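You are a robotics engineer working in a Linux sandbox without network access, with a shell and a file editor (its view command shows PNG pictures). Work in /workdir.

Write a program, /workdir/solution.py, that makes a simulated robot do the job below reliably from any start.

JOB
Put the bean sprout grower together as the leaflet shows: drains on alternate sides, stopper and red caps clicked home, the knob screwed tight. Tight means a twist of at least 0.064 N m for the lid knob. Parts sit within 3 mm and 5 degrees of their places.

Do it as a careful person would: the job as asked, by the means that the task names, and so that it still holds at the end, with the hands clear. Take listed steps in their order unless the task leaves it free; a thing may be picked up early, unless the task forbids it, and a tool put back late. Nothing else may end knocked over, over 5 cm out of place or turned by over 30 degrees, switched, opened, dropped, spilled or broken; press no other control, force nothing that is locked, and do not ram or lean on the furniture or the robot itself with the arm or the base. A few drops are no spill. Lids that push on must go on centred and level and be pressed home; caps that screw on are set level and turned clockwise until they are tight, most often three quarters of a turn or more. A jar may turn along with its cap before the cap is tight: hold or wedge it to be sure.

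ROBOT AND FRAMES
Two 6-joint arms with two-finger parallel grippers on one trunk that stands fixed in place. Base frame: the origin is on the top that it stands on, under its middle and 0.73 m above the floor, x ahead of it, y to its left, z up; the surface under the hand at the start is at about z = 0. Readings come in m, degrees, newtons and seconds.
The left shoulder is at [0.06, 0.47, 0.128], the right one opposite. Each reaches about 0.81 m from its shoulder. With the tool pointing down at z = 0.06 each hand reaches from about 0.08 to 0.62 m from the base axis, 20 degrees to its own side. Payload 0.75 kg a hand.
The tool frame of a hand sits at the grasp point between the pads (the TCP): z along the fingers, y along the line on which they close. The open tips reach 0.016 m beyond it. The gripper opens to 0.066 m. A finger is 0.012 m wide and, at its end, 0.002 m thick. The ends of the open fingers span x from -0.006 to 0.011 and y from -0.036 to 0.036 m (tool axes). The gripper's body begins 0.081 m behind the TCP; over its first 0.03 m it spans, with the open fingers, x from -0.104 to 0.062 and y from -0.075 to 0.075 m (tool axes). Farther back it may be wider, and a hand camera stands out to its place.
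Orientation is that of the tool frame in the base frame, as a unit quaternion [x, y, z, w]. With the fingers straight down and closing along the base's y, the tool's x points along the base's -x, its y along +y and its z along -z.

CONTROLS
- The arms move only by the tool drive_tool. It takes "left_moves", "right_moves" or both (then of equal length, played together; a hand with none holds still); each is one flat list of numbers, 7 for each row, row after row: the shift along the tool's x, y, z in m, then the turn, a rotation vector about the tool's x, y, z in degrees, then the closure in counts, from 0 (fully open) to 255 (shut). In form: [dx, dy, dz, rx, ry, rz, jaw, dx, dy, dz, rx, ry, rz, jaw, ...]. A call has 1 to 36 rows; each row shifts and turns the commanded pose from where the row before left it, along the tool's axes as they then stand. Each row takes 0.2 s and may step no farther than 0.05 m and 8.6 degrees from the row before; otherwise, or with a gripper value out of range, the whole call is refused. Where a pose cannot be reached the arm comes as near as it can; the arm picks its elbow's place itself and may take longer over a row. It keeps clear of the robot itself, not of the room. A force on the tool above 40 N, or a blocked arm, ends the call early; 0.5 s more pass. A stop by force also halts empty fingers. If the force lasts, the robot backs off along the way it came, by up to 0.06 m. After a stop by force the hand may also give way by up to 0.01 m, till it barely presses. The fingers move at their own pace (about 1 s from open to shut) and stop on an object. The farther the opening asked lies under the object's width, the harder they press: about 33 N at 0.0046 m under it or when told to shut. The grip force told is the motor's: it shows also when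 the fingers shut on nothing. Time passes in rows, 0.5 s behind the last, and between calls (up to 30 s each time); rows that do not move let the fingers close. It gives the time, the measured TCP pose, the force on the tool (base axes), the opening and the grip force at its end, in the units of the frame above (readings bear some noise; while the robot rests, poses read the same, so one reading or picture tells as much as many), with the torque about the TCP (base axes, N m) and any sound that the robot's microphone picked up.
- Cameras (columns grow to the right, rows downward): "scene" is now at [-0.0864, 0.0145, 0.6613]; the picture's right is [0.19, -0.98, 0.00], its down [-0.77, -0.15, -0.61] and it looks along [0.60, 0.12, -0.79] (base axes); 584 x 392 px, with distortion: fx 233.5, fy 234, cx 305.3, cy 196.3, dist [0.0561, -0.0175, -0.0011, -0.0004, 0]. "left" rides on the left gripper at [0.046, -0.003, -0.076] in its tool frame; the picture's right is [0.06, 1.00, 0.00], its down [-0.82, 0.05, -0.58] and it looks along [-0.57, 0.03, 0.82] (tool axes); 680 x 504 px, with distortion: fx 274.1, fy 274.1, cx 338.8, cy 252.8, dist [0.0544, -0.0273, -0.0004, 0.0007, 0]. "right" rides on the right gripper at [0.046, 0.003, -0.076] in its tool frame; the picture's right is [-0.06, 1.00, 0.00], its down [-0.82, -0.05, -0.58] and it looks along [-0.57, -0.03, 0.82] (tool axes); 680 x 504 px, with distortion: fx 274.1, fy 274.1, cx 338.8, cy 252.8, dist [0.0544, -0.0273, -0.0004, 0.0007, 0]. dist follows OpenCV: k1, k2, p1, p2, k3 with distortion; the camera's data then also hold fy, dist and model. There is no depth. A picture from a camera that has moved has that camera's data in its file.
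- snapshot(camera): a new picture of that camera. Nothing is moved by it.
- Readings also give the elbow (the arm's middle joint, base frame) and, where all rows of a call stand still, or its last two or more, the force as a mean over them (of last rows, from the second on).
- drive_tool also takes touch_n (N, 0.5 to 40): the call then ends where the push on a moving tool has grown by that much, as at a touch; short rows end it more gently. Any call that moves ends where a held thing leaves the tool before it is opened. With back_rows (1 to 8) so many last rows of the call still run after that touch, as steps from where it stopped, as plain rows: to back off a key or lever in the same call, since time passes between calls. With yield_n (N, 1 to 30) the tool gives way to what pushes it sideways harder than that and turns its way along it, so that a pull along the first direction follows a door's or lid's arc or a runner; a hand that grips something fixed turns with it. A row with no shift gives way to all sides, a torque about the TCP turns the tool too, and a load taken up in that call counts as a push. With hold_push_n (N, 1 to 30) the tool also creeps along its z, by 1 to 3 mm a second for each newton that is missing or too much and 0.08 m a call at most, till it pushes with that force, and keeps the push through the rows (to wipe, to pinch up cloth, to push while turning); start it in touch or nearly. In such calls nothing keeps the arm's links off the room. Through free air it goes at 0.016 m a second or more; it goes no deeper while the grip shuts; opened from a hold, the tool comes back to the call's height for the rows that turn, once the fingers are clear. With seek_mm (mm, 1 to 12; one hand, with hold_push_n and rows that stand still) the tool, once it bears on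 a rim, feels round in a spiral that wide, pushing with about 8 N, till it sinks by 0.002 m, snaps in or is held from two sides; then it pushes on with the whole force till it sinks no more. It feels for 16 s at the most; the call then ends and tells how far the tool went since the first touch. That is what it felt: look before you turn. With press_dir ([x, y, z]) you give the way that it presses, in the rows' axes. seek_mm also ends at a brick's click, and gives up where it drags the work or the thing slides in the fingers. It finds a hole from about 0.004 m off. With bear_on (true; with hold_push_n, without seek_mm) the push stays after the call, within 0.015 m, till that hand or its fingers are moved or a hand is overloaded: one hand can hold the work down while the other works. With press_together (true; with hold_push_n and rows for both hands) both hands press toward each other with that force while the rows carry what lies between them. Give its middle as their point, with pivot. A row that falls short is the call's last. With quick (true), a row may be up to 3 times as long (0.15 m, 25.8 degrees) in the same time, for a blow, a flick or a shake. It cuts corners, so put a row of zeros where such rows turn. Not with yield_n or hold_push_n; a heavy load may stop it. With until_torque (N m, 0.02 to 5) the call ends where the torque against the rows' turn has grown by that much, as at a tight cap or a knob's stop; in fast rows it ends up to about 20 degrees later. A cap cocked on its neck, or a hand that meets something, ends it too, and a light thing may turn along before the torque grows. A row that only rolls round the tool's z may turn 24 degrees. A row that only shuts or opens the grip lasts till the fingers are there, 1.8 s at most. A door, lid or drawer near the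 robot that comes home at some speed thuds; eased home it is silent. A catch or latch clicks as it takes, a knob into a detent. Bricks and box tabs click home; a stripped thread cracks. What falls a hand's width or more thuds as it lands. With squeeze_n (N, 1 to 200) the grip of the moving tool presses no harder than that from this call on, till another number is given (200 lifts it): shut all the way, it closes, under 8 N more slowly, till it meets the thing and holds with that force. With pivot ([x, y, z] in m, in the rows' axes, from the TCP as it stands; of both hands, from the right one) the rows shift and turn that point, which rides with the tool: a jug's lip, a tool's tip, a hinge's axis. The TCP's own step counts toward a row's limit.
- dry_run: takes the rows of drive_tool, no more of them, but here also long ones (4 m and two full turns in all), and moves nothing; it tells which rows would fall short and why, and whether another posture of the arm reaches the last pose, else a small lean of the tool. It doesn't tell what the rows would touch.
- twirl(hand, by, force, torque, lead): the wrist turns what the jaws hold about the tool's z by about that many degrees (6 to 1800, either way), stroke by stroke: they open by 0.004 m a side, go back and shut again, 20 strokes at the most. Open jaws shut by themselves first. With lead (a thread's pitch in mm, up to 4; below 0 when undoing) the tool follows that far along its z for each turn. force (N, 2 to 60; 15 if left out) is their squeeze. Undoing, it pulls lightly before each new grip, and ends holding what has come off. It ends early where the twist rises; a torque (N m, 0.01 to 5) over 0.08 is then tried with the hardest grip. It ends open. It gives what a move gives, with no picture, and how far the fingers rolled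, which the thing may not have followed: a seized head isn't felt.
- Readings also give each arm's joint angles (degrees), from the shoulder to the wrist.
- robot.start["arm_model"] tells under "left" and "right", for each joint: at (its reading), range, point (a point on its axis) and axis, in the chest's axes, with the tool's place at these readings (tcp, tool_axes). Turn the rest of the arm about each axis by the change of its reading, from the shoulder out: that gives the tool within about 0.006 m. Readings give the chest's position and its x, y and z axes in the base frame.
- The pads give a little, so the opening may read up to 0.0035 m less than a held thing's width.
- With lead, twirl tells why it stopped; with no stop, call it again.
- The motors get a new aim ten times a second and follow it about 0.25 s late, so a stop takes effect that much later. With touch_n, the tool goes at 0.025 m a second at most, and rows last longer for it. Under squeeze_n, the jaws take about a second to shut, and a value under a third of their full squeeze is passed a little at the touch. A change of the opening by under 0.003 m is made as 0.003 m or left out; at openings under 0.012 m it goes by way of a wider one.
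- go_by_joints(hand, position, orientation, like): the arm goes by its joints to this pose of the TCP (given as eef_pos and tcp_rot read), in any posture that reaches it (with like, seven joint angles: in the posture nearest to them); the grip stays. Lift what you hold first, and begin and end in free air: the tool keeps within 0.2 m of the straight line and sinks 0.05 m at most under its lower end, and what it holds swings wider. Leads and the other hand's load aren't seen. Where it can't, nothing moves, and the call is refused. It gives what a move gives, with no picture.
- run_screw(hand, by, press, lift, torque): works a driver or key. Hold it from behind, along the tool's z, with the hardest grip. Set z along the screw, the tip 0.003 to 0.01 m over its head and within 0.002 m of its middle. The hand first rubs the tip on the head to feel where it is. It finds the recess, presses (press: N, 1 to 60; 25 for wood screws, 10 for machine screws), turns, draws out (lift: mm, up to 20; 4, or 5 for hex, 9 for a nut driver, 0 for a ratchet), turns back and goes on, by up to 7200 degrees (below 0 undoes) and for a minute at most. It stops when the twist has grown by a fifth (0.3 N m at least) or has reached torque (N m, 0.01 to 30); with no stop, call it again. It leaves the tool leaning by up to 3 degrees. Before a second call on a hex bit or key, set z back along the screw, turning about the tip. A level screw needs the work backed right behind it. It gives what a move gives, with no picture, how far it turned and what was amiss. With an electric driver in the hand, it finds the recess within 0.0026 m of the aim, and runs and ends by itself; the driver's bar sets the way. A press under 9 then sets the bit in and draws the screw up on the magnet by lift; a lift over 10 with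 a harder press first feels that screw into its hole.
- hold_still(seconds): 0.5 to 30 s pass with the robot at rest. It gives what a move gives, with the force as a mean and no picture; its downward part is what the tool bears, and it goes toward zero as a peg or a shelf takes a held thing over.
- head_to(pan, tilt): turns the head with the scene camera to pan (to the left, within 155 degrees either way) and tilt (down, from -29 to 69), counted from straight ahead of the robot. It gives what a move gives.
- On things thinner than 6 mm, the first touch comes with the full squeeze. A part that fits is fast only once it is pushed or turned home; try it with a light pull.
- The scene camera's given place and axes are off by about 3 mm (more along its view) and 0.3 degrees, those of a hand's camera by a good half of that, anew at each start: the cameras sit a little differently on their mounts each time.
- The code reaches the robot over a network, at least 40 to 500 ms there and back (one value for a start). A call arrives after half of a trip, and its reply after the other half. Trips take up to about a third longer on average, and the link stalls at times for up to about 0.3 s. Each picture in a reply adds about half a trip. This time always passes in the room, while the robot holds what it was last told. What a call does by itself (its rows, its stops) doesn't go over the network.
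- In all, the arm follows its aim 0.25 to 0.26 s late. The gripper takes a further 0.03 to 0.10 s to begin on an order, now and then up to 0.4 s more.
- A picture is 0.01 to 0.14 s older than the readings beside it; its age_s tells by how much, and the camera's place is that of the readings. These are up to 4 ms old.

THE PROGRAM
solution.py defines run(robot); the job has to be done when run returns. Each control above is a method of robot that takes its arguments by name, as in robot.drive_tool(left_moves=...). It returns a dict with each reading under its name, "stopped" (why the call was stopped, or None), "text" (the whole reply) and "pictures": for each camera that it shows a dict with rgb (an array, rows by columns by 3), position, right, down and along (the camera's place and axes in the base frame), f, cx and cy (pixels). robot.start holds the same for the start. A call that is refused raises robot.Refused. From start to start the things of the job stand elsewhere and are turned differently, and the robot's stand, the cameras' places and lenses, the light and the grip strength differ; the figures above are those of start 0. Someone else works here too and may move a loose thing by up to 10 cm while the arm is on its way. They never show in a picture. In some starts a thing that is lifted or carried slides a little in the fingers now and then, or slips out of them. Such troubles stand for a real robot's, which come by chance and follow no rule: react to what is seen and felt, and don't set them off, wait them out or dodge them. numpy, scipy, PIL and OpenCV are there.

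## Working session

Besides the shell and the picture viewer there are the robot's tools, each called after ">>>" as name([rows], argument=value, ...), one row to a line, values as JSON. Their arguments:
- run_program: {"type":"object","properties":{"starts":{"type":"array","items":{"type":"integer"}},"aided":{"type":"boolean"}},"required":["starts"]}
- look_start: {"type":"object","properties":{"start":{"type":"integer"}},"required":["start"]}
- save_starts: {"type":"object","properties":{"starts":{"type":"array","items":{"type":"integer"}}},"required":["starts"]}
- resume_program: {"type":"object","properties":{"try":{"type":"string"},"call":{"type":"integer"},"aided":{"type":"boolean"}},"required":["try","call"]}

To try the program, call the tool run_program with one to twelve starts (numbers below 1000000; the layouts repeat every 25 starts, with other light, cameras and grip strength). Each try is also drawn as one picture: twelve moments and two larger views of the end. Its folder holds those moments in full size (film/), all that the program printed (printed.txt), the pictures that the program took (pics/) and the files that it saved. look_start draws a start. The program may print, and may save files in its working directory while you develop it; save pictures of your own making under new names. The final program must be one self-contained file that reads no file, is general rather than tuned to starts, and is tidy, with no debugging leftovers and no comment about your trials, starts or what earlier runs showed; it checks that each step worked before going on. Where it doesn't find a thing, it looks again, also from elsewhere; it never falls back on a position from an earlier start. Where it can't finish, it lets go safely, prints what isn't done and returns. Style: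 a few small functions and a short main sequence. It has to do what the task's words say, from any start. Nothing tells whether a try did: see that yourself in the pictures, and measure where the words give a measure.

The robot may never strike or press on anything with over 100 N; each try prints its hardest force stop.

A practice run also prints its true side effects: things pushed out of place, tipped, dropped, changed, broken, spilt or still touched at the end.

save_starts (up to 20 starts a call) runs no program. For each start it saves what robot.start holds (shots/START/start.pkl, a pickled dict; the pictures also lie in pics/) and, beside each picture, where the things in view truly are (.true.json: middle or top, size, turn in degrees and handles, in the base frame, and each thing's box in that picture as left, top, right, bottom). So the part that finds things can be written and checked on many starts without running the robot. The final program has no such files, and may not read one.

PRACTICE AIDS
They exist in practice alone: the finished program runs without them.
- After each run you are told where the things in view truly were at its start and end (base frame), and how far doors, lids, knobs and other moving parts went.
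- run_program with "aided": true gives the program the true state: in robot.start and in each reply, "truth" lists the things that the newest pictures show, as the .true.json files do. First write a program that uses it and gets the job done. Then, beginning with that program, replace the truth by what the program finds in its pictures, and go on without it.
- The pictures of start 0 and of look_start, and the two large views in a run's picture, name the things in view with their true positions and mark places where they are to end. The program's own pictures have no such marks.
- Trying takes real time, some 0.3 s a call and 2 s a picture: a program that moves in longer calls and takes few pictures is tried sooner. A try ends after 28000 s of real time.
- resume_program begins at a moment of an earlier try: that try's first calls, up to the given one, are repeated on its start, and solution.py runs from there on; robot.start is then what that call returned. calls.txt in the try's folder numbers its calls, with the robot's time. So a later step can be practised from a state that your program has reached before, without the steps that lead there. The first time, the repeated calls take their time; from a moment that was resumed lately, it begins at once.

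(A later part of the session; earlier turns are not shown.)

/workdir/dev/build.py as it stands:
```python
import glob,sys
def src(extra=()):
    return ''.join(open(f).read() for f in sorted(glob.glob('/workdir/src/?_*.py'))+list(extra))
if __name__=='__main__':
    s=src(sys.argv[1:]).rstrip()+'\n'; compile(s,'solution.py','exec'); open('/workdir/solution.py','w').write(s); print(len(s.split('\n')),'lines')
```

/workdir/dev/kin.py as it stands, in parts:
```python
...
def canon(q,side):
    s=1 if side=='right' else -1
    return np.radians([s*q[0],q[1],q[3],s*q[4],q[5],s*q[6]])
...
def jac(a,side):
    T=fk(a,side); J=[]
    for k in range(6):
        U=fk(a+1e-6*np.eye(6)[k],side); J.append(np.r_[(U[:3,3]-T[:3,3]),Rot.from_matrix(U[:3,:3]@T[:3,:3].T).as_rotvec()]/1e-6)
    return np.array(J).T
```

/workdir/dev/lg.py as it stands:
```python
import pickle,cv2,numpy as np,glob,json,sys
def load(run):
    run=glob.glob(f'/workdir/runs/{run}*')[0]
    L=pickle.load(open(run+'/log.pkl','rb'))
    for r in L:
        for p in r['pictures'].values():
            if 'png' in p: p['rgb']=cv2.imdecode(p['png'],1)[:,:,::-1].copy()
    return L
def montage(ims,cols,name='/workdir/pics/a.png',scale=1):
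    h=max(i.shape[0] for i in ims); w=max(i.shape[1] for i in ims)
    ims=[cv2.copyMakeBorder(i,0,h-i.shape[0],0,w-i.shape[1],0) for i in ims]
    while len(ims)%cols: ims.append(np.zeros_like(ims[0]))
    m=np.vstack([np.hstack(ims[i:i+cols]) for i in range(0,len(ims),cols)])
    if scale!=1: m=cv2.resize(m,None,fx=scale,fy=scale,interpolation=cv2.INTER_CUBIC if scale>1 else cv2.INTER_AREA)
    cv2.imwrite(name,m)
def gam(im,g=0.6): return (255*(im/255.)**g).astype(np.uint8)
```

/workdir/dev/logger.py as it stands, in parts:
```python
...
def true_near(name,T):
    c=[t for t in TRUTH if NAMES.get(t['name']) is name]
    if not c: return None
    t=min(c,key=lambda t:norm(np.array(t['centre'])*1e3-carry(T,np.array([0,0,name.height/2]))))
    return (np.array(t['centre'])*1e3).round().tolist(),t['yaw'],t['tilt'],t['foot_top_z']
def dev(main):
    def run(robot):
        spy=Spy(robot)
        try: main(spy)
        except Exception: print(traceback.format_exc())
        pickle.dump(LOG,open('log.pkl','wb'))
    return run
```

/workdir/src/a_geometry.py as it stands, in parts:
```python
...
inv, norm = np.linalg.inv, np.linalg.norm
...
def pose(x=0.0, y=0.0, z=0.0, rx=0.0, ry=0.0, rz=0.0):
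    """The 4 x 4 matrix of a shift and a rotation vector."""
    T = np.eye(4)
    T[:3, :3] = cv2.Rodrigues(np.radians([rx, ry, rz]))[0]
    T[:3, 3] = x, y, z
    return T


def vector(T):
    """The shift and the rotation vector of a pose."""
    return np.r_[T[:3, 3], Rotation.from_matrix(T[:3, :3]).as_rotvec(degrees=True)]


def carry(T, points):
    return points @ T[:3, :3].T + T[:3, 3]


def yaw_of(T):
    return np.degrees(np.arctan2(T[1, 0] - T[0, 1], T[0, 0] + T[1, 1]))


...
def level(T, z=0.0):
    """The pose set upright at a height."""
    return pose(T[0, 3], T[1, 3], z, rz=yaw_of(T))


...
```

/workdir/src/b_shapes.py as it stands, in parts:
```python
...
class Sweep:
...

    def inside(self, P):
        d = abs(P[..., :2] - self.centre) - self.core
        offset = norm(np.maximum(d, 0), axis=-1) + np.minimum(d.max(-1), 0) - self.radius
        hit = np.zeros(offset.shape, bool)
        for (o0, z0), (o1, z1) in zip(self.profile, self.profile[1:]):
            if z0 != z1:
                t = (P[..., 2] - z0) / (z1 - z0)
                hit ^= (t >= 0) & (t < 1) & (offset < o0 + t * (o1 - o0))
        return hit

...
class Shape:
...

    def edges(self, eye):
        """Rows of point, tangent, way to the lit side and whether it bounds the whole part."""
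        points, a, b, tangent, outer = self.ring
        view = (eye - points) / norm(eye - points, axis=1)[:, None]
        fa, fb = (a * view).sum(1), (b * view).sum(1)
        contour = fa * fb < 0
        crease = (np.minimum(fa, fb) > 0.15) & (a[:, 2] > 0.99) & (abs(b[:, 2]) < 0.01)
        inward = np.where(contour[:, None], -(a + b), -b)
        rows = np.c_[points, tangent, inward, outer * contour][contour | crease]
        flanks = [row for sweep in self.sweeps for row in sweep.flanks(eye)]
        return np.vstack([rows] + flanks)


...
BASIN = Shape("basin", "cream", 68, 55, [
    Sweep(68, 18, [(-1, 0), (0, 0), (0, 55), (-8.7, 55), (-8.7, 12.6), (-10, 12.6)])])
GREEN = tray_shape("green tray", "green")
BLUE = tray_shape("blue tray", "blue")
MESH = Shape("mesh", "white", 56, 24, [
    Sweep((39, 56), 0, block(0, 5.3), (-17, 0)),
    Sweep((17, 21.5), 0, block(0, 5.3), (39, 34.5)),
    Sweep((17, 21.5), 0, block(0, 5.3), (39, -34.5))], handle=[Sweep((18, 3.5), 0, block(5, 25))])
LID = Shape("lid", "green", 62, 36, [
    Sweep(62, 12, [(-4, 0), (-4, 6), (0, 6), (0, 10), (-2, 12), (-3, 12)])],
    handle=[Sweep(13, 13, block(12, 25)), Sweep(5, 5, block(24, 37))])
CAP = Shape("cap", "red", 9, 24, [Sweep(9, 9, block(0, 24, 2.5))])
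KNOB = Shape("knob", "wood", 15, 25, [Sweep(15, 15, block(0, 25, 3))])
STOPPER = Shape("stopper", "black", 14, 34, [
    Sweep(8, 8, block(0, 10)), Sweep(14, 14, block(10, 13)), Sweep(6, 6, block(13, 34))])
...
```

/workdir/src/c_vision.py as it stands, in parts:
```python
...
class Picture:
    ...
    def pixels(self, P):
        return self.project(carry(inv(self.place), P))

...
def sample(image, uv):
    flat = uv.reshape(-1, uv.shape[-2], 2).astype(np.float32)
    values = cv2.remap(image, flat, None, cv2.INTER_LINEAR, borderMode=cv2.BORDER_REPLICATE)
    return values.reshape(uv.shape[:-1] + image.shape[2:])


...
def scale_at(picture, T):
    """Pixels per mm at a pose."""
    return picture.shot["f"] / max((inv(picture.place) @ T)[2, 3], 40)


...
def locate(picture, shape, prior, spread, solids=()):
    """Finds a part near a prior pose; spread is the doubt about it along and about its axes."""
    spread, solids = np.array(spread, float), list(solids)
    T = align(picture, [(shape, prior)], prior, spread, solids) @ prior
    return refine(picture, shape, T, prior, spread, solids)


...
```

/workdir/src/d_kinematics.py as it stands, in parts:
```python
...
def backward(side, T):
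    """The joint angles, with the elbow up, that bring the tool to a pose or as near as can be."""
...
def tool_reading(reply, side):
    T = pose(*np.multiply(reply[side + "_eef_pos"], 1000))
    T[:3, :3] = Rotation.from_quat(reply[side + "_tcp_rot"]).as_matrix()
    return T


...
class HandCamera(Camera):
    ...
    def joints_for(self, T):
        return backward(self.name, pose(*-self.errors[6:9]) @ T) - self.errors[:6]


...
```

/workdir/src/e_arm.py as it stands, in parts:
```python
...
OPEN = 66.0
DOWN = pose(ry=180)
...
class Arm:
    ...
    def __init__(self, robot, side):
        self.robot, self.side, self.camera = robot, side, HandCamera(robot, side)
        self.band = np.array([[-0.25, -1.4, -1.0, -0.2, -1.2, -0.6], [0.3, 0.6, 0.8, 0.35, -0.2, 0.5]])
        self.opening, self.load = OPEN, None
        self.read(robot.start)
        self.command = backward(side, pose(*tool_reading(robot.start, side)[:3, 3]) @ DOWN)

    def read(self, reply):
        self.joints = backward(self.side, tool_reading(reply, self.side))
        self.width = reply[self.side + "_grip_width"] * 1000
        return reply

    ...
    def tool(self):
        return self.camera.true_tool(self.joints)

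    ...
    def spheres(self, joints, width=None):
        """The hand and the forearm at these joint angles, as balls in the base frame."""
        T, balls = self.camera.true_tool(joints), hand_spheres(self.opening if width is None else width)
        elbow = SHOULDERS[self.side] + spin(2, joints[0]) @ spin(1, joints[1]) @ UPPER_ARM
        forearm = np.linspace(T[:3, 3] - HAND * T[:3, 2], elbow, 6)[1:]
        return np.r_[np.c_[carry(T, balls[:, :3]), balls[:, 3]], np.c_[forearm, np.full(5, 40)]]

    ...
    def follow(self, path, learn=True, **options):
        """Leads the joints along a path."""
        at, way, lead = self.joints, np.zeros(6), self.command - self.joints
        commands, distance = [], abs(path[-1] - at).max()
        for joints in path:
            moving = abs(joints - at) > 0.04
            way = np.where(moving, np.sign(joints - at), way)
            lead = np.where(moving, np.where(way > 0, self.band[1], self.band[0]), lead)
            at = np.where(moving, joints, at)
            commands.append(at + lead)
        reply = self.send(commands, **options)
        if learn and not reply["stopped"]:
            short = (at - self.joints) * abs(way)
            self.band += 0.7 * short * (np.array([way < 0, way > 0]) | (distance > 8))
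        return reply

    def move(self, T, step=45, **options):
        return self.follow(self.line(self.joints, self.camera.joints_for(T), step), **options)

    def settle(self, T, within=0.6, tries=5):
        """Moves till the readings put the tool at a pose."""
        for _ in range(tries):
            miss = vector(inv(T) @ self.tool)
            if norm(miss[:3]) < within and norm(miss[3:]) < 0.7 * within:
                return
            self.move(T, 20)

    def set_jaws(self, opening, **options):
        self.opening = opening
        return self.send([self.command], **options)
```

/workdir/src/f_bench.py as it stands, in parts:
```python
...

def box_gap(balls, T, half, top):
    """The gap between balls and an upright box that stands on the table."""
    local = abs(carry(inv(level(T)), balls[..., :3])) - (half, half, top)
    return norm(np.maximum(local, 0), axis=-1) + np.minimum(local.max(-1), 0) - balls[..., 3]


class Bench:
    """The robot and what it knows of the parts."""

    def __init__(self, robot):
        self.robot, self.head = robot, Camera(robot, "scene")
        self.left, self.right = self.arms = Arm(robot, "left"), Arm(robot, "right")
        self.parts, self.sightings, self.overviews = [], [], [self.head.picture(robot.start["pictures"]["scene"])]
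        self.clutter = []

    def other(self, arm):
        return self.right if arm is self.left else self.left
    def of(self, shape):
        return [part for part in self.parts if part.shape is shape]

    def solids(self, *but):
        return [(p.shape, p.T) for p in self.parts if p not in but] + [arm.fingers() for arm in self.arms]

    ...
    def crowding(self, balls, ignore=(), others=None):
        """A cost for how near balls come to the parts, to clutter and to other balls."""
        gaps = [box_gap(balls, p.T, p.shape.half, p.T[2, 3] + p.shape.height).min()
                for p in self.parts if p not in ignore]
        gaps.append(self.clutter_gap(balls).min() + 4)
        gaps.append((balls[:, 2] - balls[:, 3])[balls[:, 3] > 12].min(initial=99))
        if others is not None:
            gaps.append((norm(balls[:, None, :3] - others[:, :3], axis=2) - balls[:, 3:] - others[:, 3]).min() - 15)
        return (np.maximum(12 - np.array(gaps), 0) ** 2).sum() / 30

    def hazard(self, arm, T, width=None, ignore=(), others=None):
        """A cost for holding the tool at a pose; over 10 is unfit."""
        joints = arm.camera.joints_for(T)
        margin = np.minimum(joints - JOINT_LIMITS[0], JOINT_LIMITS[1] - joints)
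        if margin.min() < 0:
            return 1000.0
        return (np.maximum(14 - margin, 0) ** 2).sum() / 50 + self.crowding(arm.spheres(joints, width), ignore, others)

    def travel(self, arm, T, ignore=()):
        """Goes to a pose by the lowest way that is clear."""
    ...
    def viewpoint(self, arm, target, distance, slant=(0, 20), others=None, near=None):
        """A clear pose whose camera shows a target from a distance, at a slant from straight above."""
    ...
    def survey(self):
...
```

```bash
cd /workdir/dev; cat > c3.py <<'EOF'
from vis import *
import kin
L=load('008'); X=[];U=[];N=[];St=[];pc=None
for b in L:
    if b['call']=='drive_tool' and 23<b['n']<59:
        q=backward('left',tool_reading(b,'left')); cmd=b['state']['arms']['left'][1]
        J=kin.jac(np.radians(q),'left'); tau=-J.T@np.r_[b['left_contact_force'],b['left_ft_torque']]
        X.append(tau);U.append(cmd-q);N.append(b['n']); St.append(cmd-(pc if pc is not None else cmd)); pc=cmd
X=np.array(X);U=np.array(U);R=[]
for j in range(6):
    k,c=np.polyfit(X[:,j],U[:,j],1); R.append(U[:,j]-k*X[:,j]-c); print(j,'deg/Nm',k.round(3),'off',c.round(2),'res',R[-1].std().round(3))
R=np.array(R).T
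for n,x,r,s in list(zip(N,X,R,St))[::1]:
    q=np.radians([-66,20,82,4,76,-48]); print(n,x,r,(kin.jac(q,'left')@np.radians(r))[:3]*1000,s)
EOF
python3 c3.py
```

```text
0 deg/Nm 0.162 off -0.0 res 0.212
1 deg/Nm 0.17 off -0.3 res 0.834
2 deg/Nm 0.194 off -0.14 res 0.338
3 deg/Nm 1.029 off 0.14 res 0.114
4 deg/Nm -0.112 off -0.67 res 0.255
5 deg/Nm -0.05 off -0.31 res 0.199
24 [ 0.05 -0.34 -2.38  0.13 -1.84 -0.02] [ 0.23  1.21 -0.75 -0.07 -0.29 -0.21] [ 3.23 -3.37 -5.76] [0. 0. 0. 0. 0. 0.]
25 [ 0.15 -1.96 -0.91  0.02  0.44  0.01] [ 0.18 -0.36 -0.74 -0.28  0.5   0.22] [ 1.17 -1.21  6.69] [ 1.02 -2.34 -0.89 -0.54  1.42  1.52]
26 [-0.16 -0.54 -2.54  0.11 -1.87  0.04] [-0.03  1.13 -0.47 -0.11 -0.1   0.1 ] [ 0.47 -2.5  -6.64] [-0.55  2.   -0.04  0.55 -1.   -1.1 ]
27 [-0.07 -1.62 -0.38 -0.05  0.6  -0.  ] [-0.04 -0.6  -0.41 -0.13  0.21 -0.19] [-0.24 -1.35  6.87] [-0.04 -1.94 -0.04 -0.44  0.82  0.71]
28 [-0.04  1.2   0.84  0.03 -0.11  0.04] [ 0.51  0.78 -0.1   0.02  0.22  0.23] [ 3.64  2.09 -5.77] [ 0.6   2.13  2.18  1.08 -0.53 -0.53]
29 [-0.1  -1.79 -0.55 -0.04  0.52 -0.  ] [ 0.48 -0.6  -0.06  0.03 -0.06  0.21] [3.75 1.24 5.13] [ 0.13 -1.92 -1.55  0.    0.26  0.01]
30 [ 0.28  0.66  3.83 -0.13  2.45 -0.  ] [ 0.28 -0.89 -0.23  0.03  0.2   0.1 ] [2.25 0.67 8.33] [ 0.   -0.05  0.94 -0.26 -0.1   0.16]
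31 [ 0.25  0.04  3.13 -0.15  2.18 -0.04] [ 0.03 -0.9  -0.1  -0.03 -0.13 -0.04] [ 0.49 -0.75  7.77] [-1.79 -0.29  1.01 -0.23 -0.89 -1.48]
32 [ 0.44 -0.13  2.78 -0.03  2.04 -0.02] [ 0.22 -0.65 -0.4  -0.19  0.4  -0.2 ] [1.2  0.11 7.18] [ 0.51 -0.06  0.04 -0.03 -0.26 -0.13]
33 [-0.33 -0.19 -2.51 -0.09 -1.65 -0.02] [-0.01  0.81  0.18 -0.05 -0.16  0.02] [-0.37  0.12 -7.45] [-0.42  1.89 -0.8  -0.03  0.26 -0.15]
34 [-0.19 -0.06  2.65 -0.22  1.96 -0.  ] [ 0.37 -0.89  0.15 -0.2  -0.19  0.43] [2.09 1.04 6.29] [ 1.88 -2.62  1.25 -0.97 -0.88  2.5 ]
35 [ 0.   -0.14  2.99 -0.18  2.16 -0.06] [ 0.31 -0.9   0.2  -0.09 -0.32  0.54] [2.03 0.75 6.2 ] [ 0.   -0.12  0.29 -0.19 -0.32  0.22]
36 [0.33 0.15 3.17 0.07 2.15 0.01] [ 0.24 -0.76 -0.15  0.07 -0.02  0.23] [2.26 0.25 6.9 ] [ 0.   -0.06  0.17  0.39 -0.2   0.15]
37 [-0.35 -0.65 -2.78  0.04 -1.62  0.02] [-0.08  1.15 -0.31  0.1   0.44 -0.08] [-0.29 -0.01 -7.62] [-0.82  3.29 -3.04  1.14  2.21 -1.26]
38 [-0.37 -0.9  -3.12  0.08 -1.78 -0.02] [-0.12  0.97  0.08  0.04  0.23  0.11] [-1.18  0.71 -8.23] [-0.07  0.13 -0.38  0.    0.42 -0.04]
39 [-0.    0.07  3.14 -0.03  2.43  0.04] [-0.11 -0.92  0.01  0.1   0.23  0.22] [-0.84  0.55  7.31] [-0.05 -1.77  1.23  0.    0.    0.37]
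40 [ 0.21  0.02  2.83 -0.08  1.99 -0.04] [-0.18 -0.73 -0.1  -0.08  0.11  0.05] [-1.52 -0.82  6.41] [-0.21 -0.74  0.73 -1.5  -1.17  0.  ]
41 [-0.35 -1.13 -3.35  0.03 -1.86  0.02] [-0.11  0.85  0.51  0.23 -0.05 -0.16] [-0.96  1.9  -9.44] [ 0.    1.74 -1.17  0.43  0.76 -0.18]
42 [0.45 0.05 3.03 0.06 2.11 0.  ] [-0.22 -0.85 -0.05 -0.05 -0.04 -0.08] [-1.57 -1.19  7.09] [-0.02 -1.64  1.07  0.09 -0.61 -0.15]
43 [0.19 0.36 3.18 0.03 2.08 0.04] [-0.18 -0.81 -0.14  0.11  0.17 -0.19] [-0.94 -0.54  7.24] [ 0.   -0.93  0.85  0.1  -1.21  1.13]
44 [-0.48 -0.38 -2.62 -0.03 -1.63  0.  ] [-0.09  0.89  0.21  0.01 -0.13  0.07] [-0.82  0.21 -8.28] [ 0.    1.54 -0.79  0.04  0.49 -0.33]
45 [-0.34 -0.81 -3.08 -0.12 -1.79  0.01] [-0.08  0.59  0.83  0.05 -0.61  0.07] [-1.17  1.28 -9.05] [ 0.    0.08  0.   -0.32 -0.36  0.03]
46 [-0.18 -0.55 -2.9   0.07 -1.81  0.03] [ 0.05  0.81  0.32 -0.02  0.08 -0.06] [-0.38  1.75 -8.22] [ 4.81  1.02 -2.54 -0.27  3.78  4.75]
47 [-0.03  1.36  1.22 -0.02  0.36  0.03] [-0.29  0.37  0.45  0.25  0.19 -0.02] [-2.39  1.84 -5.29] [-0.49  0.11  0.78  0.14  0.12 -0.01]
48 [ 0.1   0.07  2.48 -0.02  1.76  0.02] [-0.17 -0.87  0.12  0.1  -0.18 -0.1 ] [-0.87 -0.51  6.38] [-0.1  -1.44  0.14  0.15 -0.56 -0.03]
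49 [ 0.8  -0.13  2.95  0.36  2.23  0.05] [-0.1  -1.17  0.6  -0.08 -0.44 -0.1 ] [-1.5   0.62  6.24] [ 1.54 -1.32  1.57  1.09 -0.75  0.  ]
50 [0.37 0.48 3.37 0.08 2.14 0.05] [-0.25 -1.01  0.11  0.03 -0.02 -0.16] [-1.9  -0.42  7.52] [-0.3  -0.25  0.39  0.13 -0.23  0.  ]
51 [-0.44 -0.69 -2.39 -0.14 -1.4  -0.03] [-0.09  0.93 -0.1   0.02  0.37 -0.03] [-0.93  0.5  -7.02] [ 0.    1.7  -1.26 -0.23  0.77 -0.  ]
52 [ 0.05  0.08  2.79 -0.19  1.85 -0.04] [-0.25 -0.65 -0.14  0.18 -0.05 -0.31] [-0.93 -1.36  6.02] [-8.01 -4.87  5.75 -0.47 -3.37 -8.84]
53 [-0.09 -1.06 -2.89  0.16 -1.44 -0.01] [-0.25  1.12 -0.21  0.04  0.28 -0.36] [-1.67 -0.79 -7.9 ] [-0.04  1.97 -1.61  0.28  0.85 -0.19]
54 [ 0.15 -1.5  -0.33 -0.01  0.28 -0.02] [-0.21 -0.53 -0.21  0.08 -0.35 -0.35] [-0.37 -2.61  5.43] [ 0.   -1.73  0.    0.   -0.78 -0.09]
55 [-0.    1.1   0.76 -0.01 -0.17  0.01] [ 0.07  0.52  0.29 -0.13 -0.25 -0.09] [-0.12  0.48 -5.75] [ 0.24  2.12  2.64 -0.23 -1.81 -0.03]
56 [ 0.36  1.4   1.15  0.   -0.   -0.03] [ 0.01  0.48  0.28 -0.07 -0.15 -0.03] [-0.43  0.65 -5.29] [ 0.03  0.31  1.19 -0.07 -1.65  0.11]
57 [-0.31  1.22  1.   -0.04 -0.01  0.09] [0.04 0.77 0.13 0.09 0.04 0.1 ] [ 0.26  0.93 -6.87] [ 0.    0.48  1.21  0.31 -1.63  0.12]
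58 [ 0.04  1.49  1.28 -0.15  0.07 -0.  ] [-0.17  0.69  0.18 -0.02 -0.13  0.11] [-1.44 -0.27 -6.44] [-0.28  0.75  1.   -0.28 -1.54  0.12]
```

```bash
cd /workdir/dev; cat > c4.py <<'EOF'
from vis import *
import kin
from scipy.optimize import differential_evolution
L=load('008'); C=[];Q=[]
for b in L:
    if b['call']=='drive_tool' and 23<b['n']<59:
        q=np.degrees(kin.canon(b['left_joint angles'],'left')); q2=backward('left',tool_reading(b,'left'))-[-0.01,-0.1,0.08,0.03,-0.01,-0.07]
        C.append(b['state']['arms']['left'][1]); Q.append(0.7*q+0.3*q2)
C=np.array(C);Q=np.array(Q); Js=[kin.jac(np.radians(q),'left') for q in Q]
def aims(p):
    tp,tr,w,lam,nit=p; a=C[0].copy(); out=[a.copy()]
    for i in range(1,len(C)):
        J=Js[i]; W=np.r_[1,1,1,w,w,w]; Jw=J*W[:,None]; G=np.linalg.solve(Jw.T@Jw+lam**2*np.eye(6),Jw.T@Jw)
        for c in ((C[i-1]+C[i])/2,C[i]):
            for k in range(int(nit)):
                e=J@np.radians(c-a)
                if norm(e[:3])*1e3<tp and np.degrees(norm(e[3:]))<tr: break
                a=a+G@(c-a)
        out.append(a.copy())
    return np.array(out)
def cost(p,show=False):
    A=aims(p); tot=0
    for j in range(6):
        u=(A-Q)[1:,j]; d=np.diff(Q[:,j]); r=[]
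        for s in(-1,1):
            m=d*s>0.1
            if m.sum(): r+=list(u[m]-u[m].mean())
            if show: print(j,s,u[m].mean().round(2),u[m].std().round(3),m.sum())
        tot+=np.mean(np.square(r))
    return tot
print(cost([0,0,1,1e-4,5],True))
r=differential_evolution(lambda x:cost([x[0],x[1],10**x[2],10**x[3],x[4]]),[(0,2),(0,1.5),(-1.7,0),(-2.5,-0.5),(1,30)],maxiter=40,popsize=12,seed=1,polish=False); x=r.x; print(x,r.fun); cost([x[0],x[1],10**x[2],10**x[3],x[4]],True)
EOF
time python3 c4.py
```

```text
0 -1 -0.15 0.083 9
0 1 0.24 0.146 7
1 -1 -1.21 0.14 12
1 1 0.4 0.171 14
2 -1 -0.37 0.44 12
2 1 0.46 0.23 19
3 -1 0.02 0.126 12
3 1 0.26 0.093 10
4 -1 -0.86 0.229 18
4 1 -0.51 0.271 13
5 -1 -0.42 0.153 12
5 1 -0.28 0.186 9
0.2474690544008012
[ 1.23  0.59 -0.54 -1.19 24.11] 0.1940338167130323
0 -1 -0.13 0.095 9
0 1 0.21 0.147 7
1 -1 -1.11 0.108 12
1 1 0.36 0.197 14
2 -1 -0.23 0.39 12
2 1 0.26 0.19 19
3 -1 0.06 0.106 12
3 1 0.23 0.091 10
4 -1 -0.69 0.173 18
4 1 -0.63 0.215 13
5 -1 -0.39 0.159 12
5 1 -0.34 0.163 9
real	0m6.918s
user	0m6.982s
sys	0m0.080s
```

```bash
cd /workdir/dev; cat > c5.py <<'EOF'
from vis import *
import kin
L=load('006'); n=0; prev=None
for b in L:
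    if b['tag']=='go left':
        n+=1; p,R=b['cmd']; T=np.eye(4); T[:3,:3]=R; T[:3,3]=np.array(p)*1000
        M=tool_reading(b,'left'); q=0.7*np.degrees(kin.canon(b['left_joint angles'],'left'))+0.3*backward('left',M)
        if 7<=n<=61: print(n,(T-prev[0])[:3,3].round(1),(M-prev[1])[:3,3].round(1),backward('left',T)-q,q-prev[2])
        prev=T,M,q
EOF
python3 c5.py
```

```text
7 [ 117. -110.  -35.] [ 115.3 -106.6  -39.5] [ 0.08  0.32 -0.64 -0.13 -0.87 -0.21] [ 10.31  21.69 -23.66  -0.35  -7.14  80.62]
8 [1.5 0.  0. ] [ 0.8 -1.7  0.5] [ 0.23  0.26 -0.53 -0.06 -0.68 -0.23] [ 0.01  0.19 -0.31 -0.1  -0.11  0.19]
9 [1.5 0.  0. ] [ 1.3 -1.1  0.9] [ 0.31  0.27 -0.41 -0.12 -0.61 -0.15] [ 0.08  0.11 -0.33  0.03  0.01  0.09]
10 [1.5 0.  0. ] [ 1.2 -0.6  0.1] [ 0.38  0.19 -0.29 -0.08 -0.58 -0.08] [ 0.1   0.2  -0.32 -0.08  0.05  0.1 ]
11 [1.5 0.  0. ] [ 2.2  0.4 -0.9] [ 0.25  0.13 -0.34 -0.09 -0.54 -0.13] [ 0.29  0.18 -0.15 -0.01  0.04  0.22]
12 [1.5 0.  0. ] [1.1 0.2 0.1] [ 0.3   0.24 -0.45 -0.12 -0.47 -0.08] [ 0.11  0.01 -0.1  -0.01  0.02  0.11]
13 [1.5 0.  0. ] [ 2.4  0.1 -1.1] [ 0.16  0.16 -0.53 -0.01 -0.39 -0.23] [ 0.31  0.21 -0.13 -0.14 -0.    0.32]
14 [-1.5  0.   0. ] [ 0.1 -0.1  0.1] [-0.   -0.05 -0.23  0.02 -0.48 -0.35] [ 0.    0.08 -0.09  0.    0.01 -0.05]
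15 [-1.5  0.   0. ] [ 0.  -0.1  0. ] [-0.17 -0.18 -0.02  0.04 -0.57 -0.52] [-0.    0.01 -0.01  0.    0.   -0.  ]
16 [-1.5  0.   0. ] [-1.3 -0.8  0. ] [-0.13 -0.32  0.21  0.06 -0.65 -0.39] [-0.19  0.01 -0.02  0.01  0.01 -0.3 ]
17 [-1.5  0.   0. ] [-1.5 -0.3 -0.1] [-0.1  -0.42  0.37  0.08 -0.72 -0.44] [-0.19 -0.02  0.04  0.01 -0.02 -0.12]
18 [-1.5  0.   0. ] [-1.7 -0.6 -0.2] [-0.07 -0.56  0.59  0.13 -0.83 -0.44] [-0.2   0.02 -0.02 -0.01  0.03 -0.16]
19 [-1.5  0.   0. ] [-1.5  0.7 -2.1] [-0.12 -0.69  0.42  0.12 -0.83 -0.37] [-0.12  0.01  0.37  0.03 -0.08 -0.25]
20 [-1.5  0.   0. ] [-1.3 -0.1 -0.4] [-0.17 -0.79  0.49  0.15 -0.87 -0.47] [-0.11 -0.02  0.13  0.   -0.04 -0.06]
21 [-1.5  0.   0. ] [-2.1 -0.8 -0.3] [-0.06 -0.92  0.68  0.22 -0.94 -0.46] [-0.27  0.01  0.01 -0.04 -0.   -0.19]
22 [-1.5  0.   0. ] [-1.3  0.7 -1.5] [-0.12 -1.01  0.54  0.23 -0.9  -0.52] [-0.11 -0.02  0.33  0.02 -0.12 -0.11]
23 [1.5 0.  0. ] [-0.1  0.1  0. ] [ 0.05 -0.89  0.27  0.2  -0.82 -0.34] [-0.   -0.01  0.08  0.   -0.01 -0.  ]
24 [1.5 0.  0. ] [0.  0.1 0. ] [ 0.21 -0.69  0.06  0.17 -0.74 -0.17] [ 0.   -0.08  0.01 -0.   -0.    0.  ]
25 [1.5 0.  0. ] [0.4 0.1 0.2] [ 0.31 -0.57 -0.13  0.09 -0.66 -0.08] [ 0.07 -0.   -0.    0.05 -0.    0.08]
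26 [0.  1.5 0. ] [1.1 0.3 0. ] [ 0.27 -0.87  0.36  0.09 -0.85 -0.12] [ 0.11  0.01 -0.01 -0.01  0.01  0.11]
27 [0.  1.5 0. ] [-0.2  1.1 -1.5] [ 0.32 -1.16  0.54  0.08 -0.89 -0.13] [ 0.01  0.    0.29 -0.01 -0.14  0.08]
28 [0.  1.5 0. ] [ 0.7  2.  -2.4] [ 0.2  -1.43  0.5   0.02 -0.93 -0.19] [ 0.19 -0.02  0.51  0.05 -0.14  0.13]
29 [0.  1.5 0. ] [ 0.1  1.3 -0.2] [ 0.25 -1.54  0.69 -0.01 -1.12 -0.2 ] [ 0.02 -0.18  0.28  0.01  0.02  0.08]
30 [0.  1.5 0. ] [-0.2  1.2  0.1] [ 0.24 -1.54  0.75 -0.02 -1.12 -0.14] [ 0.08 -0.28  0.4  -0.   -0.18  0.01]
31 [0.  1.5 0. ] [ 0.3  1.7 -0.5] [ 0.28 -1.53  0.62 -0.03 -1.   -0.17] [ 0.03 -0.29  0.59 -0.01 -0.29  0.11]
32 [ 0.  -1.5  0. ] [ 0.2  0.5 -0.1] [ 0.12 -1.22  0.05  0.06 -0.8  -0.25] [ 0.08 -0.02  0.11 -0.07 -0.02  0.01]
33 [ 0.  -1.5  0. ] [ 0.1 -0.4  1.1] [ 0.05 -0.92 -0.24  0.08 -0.63 -0.4 ] [ 0.   -0.02 -0.17 -0.01 -0.    0.08]
34 [ 0.  -1.5  0. ] [ 0.8 -2.3  3.6] [-0.02 -0.62 -0.11  0.11 -0.61 -0.41] [ 0.   -0.01 -0.6  -0.02  0.16 -0.07]
35 [ 0.  -1.5  0. ] [ 0.1 -0.3  0.7] [-0.08 -0.34 -0.45  0.12 -0.47 -0.45] [-0.    0.01 -0.13  0.    0.05 -0.03]
36 [ 0.  -1.5  0. ] [ 0.6 -1.4  2.6] [-0.15 -0.06 -0.41  0.13 -0.5  -0.42] [-0.    0.01 -0.51  0.01  0.21 -0.11]
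37 [ 0.  -1.5  0. ] [ 0.1 -1.8  2.3] [-0.12  0.2  -0.36  0.13 -0.53 -0.5 ] [-0.09  0.03 -0.53  0.01  0.21  0.  ]
38 [ 0.  -1.5  0. ] [-0.4 -1.1  0. ] [-0.1   0.33 -0.53  0.15 -0.37 -0.48] [-0.09  0.16 -0.31 -0.01  0.03 -0.09]
39 [ 0.  -1.5  0. ] [ 0.5 -1.9  0.1] [-0.15  0.22 -0.32  0.16 -0.55 -0.44] [-0.01  0.4  -0.69  0.    0.36 -0.11]
40 [ 0.  -1.5  0. ] [-0.3 -1.6 -0.8] [-0.12  0.11 -0.36  0.16 -0.45 -0.5 ] [-0.1   0.41 -0.45  0.01  0.09 -0.01]
41 [0.  1.5 0. ] [-0.5 -0.3  0. ] [ 0.04 -0.19  0.14  0.14 -0.64 -0.34] [-0.09  0.01 -0.01  0.    0.   -0.09]
42 [0.  1.5 0. ] [-0.1  0.  -0.3] [ 0.11 -0.49  0.6   0.13 -0.81 -0.26] [-0.    0.    0.02  0.   -0.02 -0.  ]
43 [0.  1.5 0. ] [-0.5  1.3 -1.8] [ 0.17 -0.77  0.75  0.12 -0.97 -0.2 ] [ 0.   -0.02  0.33 -0.01 -0.03  0.01]
44 [0.  0.  1.5] [-0.1  0.3 -0.3] [ 0.17 -0.8   0.43  0.12 -0.68 -0.2 ] [ 0.   -0.02  0.12 -0.   -0.03  0.  ]
45 [0.  0.  1.5] [0.  0.2 0. ] [ 0.18 -0.87  0.26  0.11 -0.56 -0.2 ] [-0.    0.02 -0.04  0.01  0.14 -0.  ]
46 [0.  0.  1.5] [-0.2  0.5  0. ] [ 0.18 -0.92  0.05  0.1  -0.42 -0.19] [-0.   -0.   -0.    0.01  0.12 -0.01]
47 [0.  0.  1.5] [-0.3  1.1  0.5] [ 0.16 -0.96 -0.06  0.13 -0.65 -0.29] [ 0.02 -0.   -0.11 -0.03  0.49  0.09]
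48 [0.  0.  1.5] [-0.2  0.1  0.9] [ 0.17 -0.95 -0.12  0.12 -0.72 -0.27] [-0.01 -0.06 -0.15  0.01  0.32 -0.01]
49 [0.  0.  1.5] [-0.2  0.3  0.7] [ 0.18 -0.96 -0.21  0.12 -0.62 -0.27] [-0.   -0.03 -0.13  0.    0.16 -0.  ]
50 [ 0.   0.  -1.5] [ 0.2 -0.1  0.7] [ 0.11 -0.9   0.02  0.1  -0.88 -0.24] [ 0.07 -0.02 -0.01  0.02  0.   -0.03]
51 [ 0.   0.  -1.5] [ 0.1 -0.1  0.2] [ 0.11 -0.87  0.33  0.1  -1.16 -0.24] [ 0.    0.01 -0.09 -0.    0.02  0.  ]
52 [ 0.   0.  -1.5] [ 0.3 -0.8  0.1] [ 0.1  -0.8   0.51  0.05 -1.1  -0.28] [ 0.01 -0.02  0.03  0.04 -0.32  0.03]
53 [ 0.   0.  -1.5] [ 0.3 -0.5 -0.5] [ 0.09 -0.76  0.56  0.06 -1.07 -0.28] [ 0.01  0.01  0.16 -0.01 -0.29  0.01]
54 [ 0.   0.  -1.5] [ 0.   0.2 -1.6] [ 0.09 -0.72  0.48  0.06 -0.96 -0.29] [ 0.    0.    0.3  -0.   -0.37  0.  ]
55 [ 0.   0.  -1.5] [ 0.2 -0.5 -0.1] [ 0.09 -0.65  0.64  0.05 -0.97 -0.28] [-0.   -0.02  0.05  0.01 -0.24 -0.  ]
56 [ 0.   0.  -1.5] [ 0.  -0.1 -1.5] [ 0.09 -0.55  0.52  0.05 -0.88 -0.28] [-0.   -0.05  0.33 -0.   -0.35 -0.  ]
57 [ 0.   0.  -1.5] [ 0.   0.1 -1.4] [ 0.09 -0.51  0.51  0.05 -0.92 -0.28] [ 0.    0.01  0.21 -0.   -0.22  0.  ]
58 [ 0.   0.  -1.5] [ 0.1  0.6 -1.1] [ 0.08 -0.43  0.41  0.05 -0.89 -0.29] [ 0.01 -0.02  0.31 -0.   -0.29  0.01]
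59 [0.  0.  1.5] [-0.1  0.1 -0.2] [ 0.08 -0.48  0.18  0.06 -0.62 -0.29] [-0.   -0.01  0.02  0.   -0.02 -0.  ]
60 [0.  0.  1.5] [0.  0.2 0. ] [ 0.08 -0.52 -0.04  0.06 -0.42 -0.29] [ 0.   -0.01  0.02 -0.    0.06  0.  ]
61 [0.  0.  1.5] [-0.4  0.7  0. ] [ 0.08 -0.58 -0.23  0.07 -0.46 -0.3 ] [-0.    0.   -0.01 -0.01  0.3   0.  ]
```

```bash
cd /workdir/src
python3 - <<'EOF'
s=open('b_shapes.py').read()
s=s.replace('''    def inside(self, P):
        d = abs(P[..., :2] - self.centre) - self.core
        offset = norm(np.maximum(d, 0), axis=-1) + np.minimum(d.max(-1), 0) - self.radius
        hit''','''    def offset(self, P):
        d = abs(P[..., :2] - self.centre) - self.core
        return norm(np.maximum(d, 0), axis=-1) + np.minimum(d.max(-1), 0) - self.radius

    def distance(self, P):
        """How far points are from it; all that lies under its walls counts as solid."""
        offset, top = self.offset(P), self.profile[:, 1].max()
        if self.profile[-1, 1] < top:
            offset = np.maximum(offset, self.profile[-2, 0] - offset)
        d = np.stack([offset, P[..., 2] - top], -1)
        return norm(np.maximum(d, 0), axis=-1) + np.minimum(d.max(-1), 0)

    def inside(self, P):
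        offset = self.offset(P)
        hit''')
s=s.replace('''    def edges(self, eye):''','''    def distance(self, P):
        return np.min([sweep.distance(P) for sweep in self.sweeps + self.handle], axis=0)

    def edges(self, eye):''')
open('b_shapes.py','w').write(s)
s=open('f_bench.py').read()
a=s.index('def box_gap'); b=s.index('class Bench')
s=s[:a]+s[b:]
s=s.replace('''        gaps = [box_gap(balls, p.T, p.shape.half, p.T[2, 3] + p.shape.height).min()
                for p in self.parts if p not in ignore]
''','''        centres, radii = balls[:, :3], balls[:, 3]
        gaps = [(p.shape.distance(carry(inv(p.T), centres)) - radii).min() for p in self.parts
                if p not in ignore and (norm(centres - p.T[:3, 3], axis=1) - radii).min() < 2 * p.shape.half + 30]
''')
s=s.replace("self.clutter = []\n\n    def other","self.clutter, self.stack = [], []\n\n    def other")
s=s.replace('''    def solids(''','''    def loose(self, shape):
        return [part for part in self.of(shape) if part not in self.stack]

    def solids(''')
open('f_bench.py','w').write(s)
s=open('e_arm.py').read()
s=s.replace("np.array([[-0.25, -1.4, -1.0, -0.2, -1.2, -0.6], [0.3, 0.6, 0.8, 0.35, -0.2, 0.5]])","np.array([[-0.15, -1.2, -0.5, -0.05, -0.9, -0.3], [0.2, 0.4, 0.5, 0.2, -0.5, 0.1]])")
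s=s.replace("        for joints in path:\n            moving = abs(joints - at) > 0.04","        for joints in path + path[-1:]:\n            moving = abs(joints - at) > 0.06")
s=s.replace("self.band += 0.7 * short * (np.array([way < 0, way > 0]) | (distance > 8))","self.band += 0.3 * np.clip(short, -0.6, 0.6) * np.array([way < 0, way > 0])")
s=s.replace("commands, distance = [], abs(path[-1] - at).max()","commands = []")
open('e_arm.py','w').write(s)
EOF
cat > g_job.py <<'EOF'
# ---------------------------------------------------------------- taking and placing

# For each kind: how high above its foot the fingers bite, and their opening on the way there.
BITES = {GREEN: (28, 24), BLUE: (28, 24), MESH: (16, 30), LID: (22, 44),
         CAP: (18, 34), KNOB: (16, 46), STOPPER: (25, 30)}
PIPE_X, FLOOR, FOOT = 36.0, 9.0, 7.4


class Trouble(Exception):
    """A step has not worked."""


def grips(shape, leans):
    """The tool poses, in a part's frame, by which it can be held, each with its lean."""
    height = BITES[shape][0]
    if shape in (GREEN, BLUE):
        holds = [pose(rz=wall) @ pose(60.5, 0, height, rz=side) for wall in range(0, 360, 90) for side in (90, -90)]
    else:
        holds = [pose(z=height, rz=yaw) for yaw in range(0, 360, 180 if shape is MESH else 15)]
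    return [(hold @ DOWN @ pose(ry=lean) @ pose(z=-8), lean) for hold in holds for lean in leans]


def look_height(shape):
    return 45 if shape.round else 70


def take_cost(bench, arm, part, grip):
    T = part.T @ grip
    return (bench.hazard(arm, T, BITES[part.shape][1], [part])
            + bench.hazard(arm, pose(z=look_height(part.shape)) @ T, OPEN, [part]))


def put_cost(bench, arm, part, T):
    ignore = [part] + [p for p in bench.stack if p.shape is MESH]
    return sum(bench.hazard(arm, pose(z=z) @ T, BITES[part.shape][1] - 8, ignore) for z in (0, 50)) / 2


def plan(bench, arms, parts, goals, leans=(0, 10, -10, 20, -20, 30, -30)):
    """The easiest arm, part, grip and goal, with its cost in front."""
    best = (np.inf,)
    for arm in arms:
        puts = {}
        for part in parts:
            for grip, lean in grips(part.shape, leans):
                cost = abs(lean) / 5 + take_cost(bench, arm, part, grip)
                for goal in goals if cost < min(best[0], 1000) else ():
                    key = (np.round(goal @ grip, 2) + 0.0).tobytes()
                    if key not in puts:
                        puts[key] = put_cost(bench, arm, part, goal @ grip)
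                    if cost + puts[key] < best[0]:
                        best = cost + puts[key], arm, part, grip, goal
    return best


def drain_turn(picture, T):
    """The quarter turn that brings a tray's x axis onto its drain pipe, and how clear that is."""
    grey = picture.smooth.sum(2)
    detail = abs(grey - cv2.GaussianBlur(grey, (0, 0), 3 * scale_at(picture, T)))
    pipe = np.mgrid[PIPE_X - 4:PIPE_X + 5:2, -4:5:2, 14:25:3].reshape(3, -1).T
    turns = (0, 90, 180, 270)
    marks = [sample(detail, picture.pixels(carry(T @ pose(rz=turn), pipe))).mean() for turn in turns]
    return marks


def find(bench, arm, part, spread, picture=None):
    """Looks for a part near where it should be."""
    picture = picture or arm.camera.picture()
    fit = locate(picture, part.shape, part.T, spread, bench.solids(part))
    print('  find', part.shape.name, vector(inv(part.T) @ fit.T), 'share %.2f count %d score %.2f' % (fit.share, fit.count, fit.score))
    return fit


def take(bench, arm, part, grip):
    shape = part.shape
    arm.opening = OPEN
    bench.travel(arm, pose(z=look_height(shape)) @ part.T @ grip)
    fit = find(bench, arm, part, (4, 4, 0.7, 0.3, 0.3, 0.01) if shape.round else (4, 4, 2, 0.7, 0.7, 2))
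    part.T = level(fit.T, fit.T[2, 3])
    arm.opening = BITES[shape][1]
    T = part.T @ grip
    arm.move(pose(z=25) @ T, 20)
    arm.move(T, 10)
    arm.settle(T, 1.5, 2)
    print('  at grip', vector(inv(T) @ arm.tool))
    arm.set_jaws(0)
    print('  closed', arm.width, vector(inv(T) @ arm.tool))
    held = inv(arm.tool) @ part.T
    arm.load = shape, held
    arm.move(pose(z=30) @ arm.tool, 15)
    print('  lifted', arm.width)


EOF
cat > ../dev/x2.py <<'EOF'
def main(robot):
    b=robot.bench=Bench(robot); b.survey()
    basin=b.of(BASIN)[0]; basin.T=basin.T@pose(rz=round((-90-yaw_of(basin.T))/90)*90); b.stack=[basin]
    for p in b.of(GREEN)+b.of(BLUE): p.T=p.T@pose(rz=round((-90-yaw_of(p.T))/90)*90)
    L,R=b.arms
    goal=basin.T@pose(z=55-FOOT); t0=time.process_time()
    cost,arm,part,grip,goal=plan(b,[L],b.loose(GREEN),[goal]); print('plan',cost,vector(part.T),vector(grip),time.process_time()-t0)
    others=L.spheres(L.camera.joints_for(pose(z=15)@goal@grip))
    b.travel(R,b.viewpoint(R,goal[:3,3]+(0,0,25),240,(40,55),others=others))
    take(b,L,part,grip); L.camera.picture()
    fit=find(b,R,basin,(4,4,2,.7,.7,2)); goal=fit.T@pose(z=55-FOOT); basin.T=fit.T
    held=L.load[1]
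    b.travel(L,pose(z=16)@goal@inv(held),[part])
    def see():
        part.T=L.tool@held; f=find(b,R,part,(3,3,3,2,2,2)); print(robot.n,'  rel goal',vector(inv(goal)@f.T),true_near(GREEN,f.T),true_near(BASIN,basin.T)); return inv(L.tool)@f.T
    held=see(); L.camera.picture()
    for off in [(0,0,0),(1.5,0,0),(0,2,0),(3,0,0),(0,0,2),(0,0,0)]:
        print('OFF',off)
        g=goal@pose(off[0],off[1],0,rz=off[2])
        L.move(pose(z=12)@g@inv(held),10); L.settle(pose(z=12)@g@inv(held),0.8,4); held=see()
        L.settle(pose(z=11)@g@inv(held),0.8,3)
        L.move(pose(z=-3)@g@inv(held),4,learn=False); print('  tool err',vector(inv(g)@L.tool@held)); see()
        f=find(b,R,basin,(2,2,1,.3,.3,1))
        if off!=(0,0,0) or robot.n<50: L.move(pose(z=14)@L.tool,10)
    L.set_jaws(16); L.load=None; L.move(pose(z=50)@L.tool,20); part.T=goal; f=find(b,R,part,(3,3,3,2,2,2)); print(true_near(GREEN,f.T))
run=dev(main)
EOF
cd ../dev; python3 build.py logger.py x2.py
```

```text
1039 lines
```

>>> run_program(starts=[4], aided=true)

```text
start 4: the program ran to its end; ended at 144 s after 92 calls; force stops 0; side effects: none; picture: runs/009_start4/film.png
truly, at the start (base frame, m): drip basin middle [0.257, 0.0, 0.028], turned -108.0 degrees; sprouting tray middle [0.187, 0.179, 0.022], turned -90.0 degrees; seed mesh middle [0.27, -0.165, 0.012], turned -94.0 degrees; sprouting tray middle [0.255, 0.33, 0.022], turned -85.0 degrees; seed mesh middle [0.312, -0.321, 0.012], turned -109.0 degrees; sprouting tray middle [0.428, 0.169, 0.022], turned -87.0 degrees; seed mesh middle [0.42, -0.16, 0.012], turned -84.0 degrees; watering tray middle [0.42, 0.341, 0.022], turned -88.0 degrees; grower lid middle [0.494, -0.341, 0.018], turned -59.0 degrees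; basin stopper middle [0.461, 0.04, 0.017], turned -87.0 degrees; siphon cap middle [0.33, 0.142, 0.012], turned -114.0 degrees; siphon cap middle [0.376, 0.021, 0.012], turned -68.0 degrees; siphon cap middle [0.388, -0.041, 0.012], turned -85.0 degrees; siphon cap middle [0.464, -0.059, 0.012], turned -75.0 degrees; lid knob middle [0.465, -0.011, 0.013], turned -101.0 degrees; sprout grower leaflet middle [0.657, 0.026, 0.133], turned -88.0 degrees
truly, at the end (base frame, m): drip basin middle [0.257, 0.0, 0.028], turned -108.0 degrees; sprouting tray middle [0.187, 0.179, 0.022], turned -90.0 degrees; seed mesh middle [0.27, -0.165, 0.012], turned -94.0 degrees; sprouting tray middle [0.255, 0.33, 0.022], turned -85.0 degrees; seed mesh middle [0.312, -0.321, 0.012], turned -109.0 degrees; sprouting tray middle [0.257, 0.001, 0.071], turned -108.0 degrees; seed mesh middle [0.42, -0.16, 0.012], turned -84.0 degrees; watering tray middle [0.42, 0.341, 0.022], turned -88.0 degrees; grower lid middle [0.494, -0.341, 0.018], turned -59.0 degrees; basin stopper middle [0.461, 0.04, 0.017], turned -87.0 degrees; siphon cap middle [0.33, 0.142, 0.012], turned -114.0 degrees; siphon cap middle [0.376, 0.021, 0.012], turned -68.0 degrees; siphon cap middle [0.388, -0.041, 0.012], turned -85.0 degrees; siphon cap middle [0.464, -0.059, 0.012], turned -75.0 degrees; lid knob middle [0.465, -0.011, 0.013], turned -101.0 degrees; sprout grower leaflet middle [0.657, 0.026, 0.133], turned -88.0 degrees
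 score 0.09
62   rel goal [ 0.34  2.06 12.18  0.11  0.08 -0.01] ([258.0, 0.0, 80.0], -108.0, 0, [0.058, 0.102]) ([257.0, 0.0, 28.0], -108.0, 0, [0.0, 0.055])
  tool err [ 0.46 -0.56  3.7   0.13 -0.38  0.  ]
  find green tray [ 0.08 -0.14 -0.75 -0.05  0.23  0.06] share 0.78 count 132 score 0.06
65   rel goal [ 0.54  1.3   2.94  0.08 -0.15  0.06] ([257.0, 1.0, 71.0], -108.0, 0, [0.049, 0.093]) ([257.0, 0.0, 28.0], -108.0, 0, [0.0, 0.055])
  find basin [-0.35  0.18 -0.13  0.07  0.03  0.08] share 0.75 count 60 score 0.01
OFF (3, 0, 0)
  find green tray [-0.05 -0.21 -0.32  0.13  0.11 -0.09] share 0.81 count 127 score 0.09
69   rel goal [ 2.64  0.86 11.6   0.2   0.34  0.1 ] ([256.0, -2.0, 80.0], -108.0, 0, [0.057, 0.102]) ([257.0, 0.0, 28.0], -108.0, 0, [0.0, 0.055])
  tool err [-0.14  0.49  3.22  0.13 -0.27  0.01]
  find green tray [ 1.17 -0.03  2.84 -0.   -2.83 -0.13] share 0.82 count 132 score 0.11
74   rel goal [ 4.01  0.46  6.06  0.13 -3.1  -0.12] ([256.0, -1.0, 74.0], -108.0, 3, [0.049, 0.099]) ([257.0, 0.0, 28.0], -108.0, 0, [0.0, 0.055])
  find basin [-0.39  0.12 -0.33  0.06 -0.02  0.12] share 0.74 count 60 score 0.02
OFF (0, 0, 2)
  find green tray [-0.11  0.07  0.06 -0.16 -0.23  0.14] share 0.85 count 131 score 0.13
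78   rel goal [-0.29 -0.19 11.84 -0.32 -0.37  2.13] ([256.0, 2.0, 80.0], -106.0, 1, [0.057, 0.103]) ([257.0, 0.0, 28.0], -108.0, 0, [0.0, 0.055])
  tool err [ 0.82  2.14  3.55  0.46 -0.65 -0.07]
  find green tray [ 0.71 -0.89  1.8  -0.1  -1.6  -0.68] share 0.81 count 132 score 0.10
80   rel goal [ 1.47  1.29  5.35  0.4  -2.24  1.25] ([257.0, 0.0, 73.0], -107.0, 2, [0.049, 0.098]) ([257.0, 0.0, 28.0], -108.0, 0, [0.0, 0.055])
  find basin [-0.4   0.14 -0.47  0.05 -0.01  0.11] share 0.75 count 61 score 0.01
OFF (0, 0, 0)
  find green tray [ 0.02  0.1  -0.01 -0.    0.08 -0.19] share 0.86 count 135 score 0.11
86   rel goal [ 0.1  -0.22 11.45 -0.06  0.14 -0.27] ([256.0, 1.0, 79.0], -108.0, 0, [0.057, 0.102]) ([257.0, 0.0, 28.0], -108.0, 0, [0.0, 0.055])
  tool err [ 0.27  0.93  3.27  0.22 -0.46  0.33]
  find green tray [-0.16 -0.5  -0.41 -0.04  0.31 -0.06] share 0.83 count 137 score 0.06
88   rel goal [ 0.12  0.43  2.86  0.18 -0.15  0.26] ([257.0, 1.0, 71.0], -108.0, 0, [0.049, 0.093]) ([257.0, 0.0, 28.0], -108.0, 0, [0.0, 0.055])
  find basin [-0.4   0.12 -0.22  0.04 -0.01  0.25] share 0.75 count 60 score 0.01
  find green tray [ 0.29  0.22  2.74 -0.04 -0.18  0.37] share 0.79 count 143 score 0.08
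([257.0, 1.0, 71.0], -108.0, 0, [0.049, 0.093])
```

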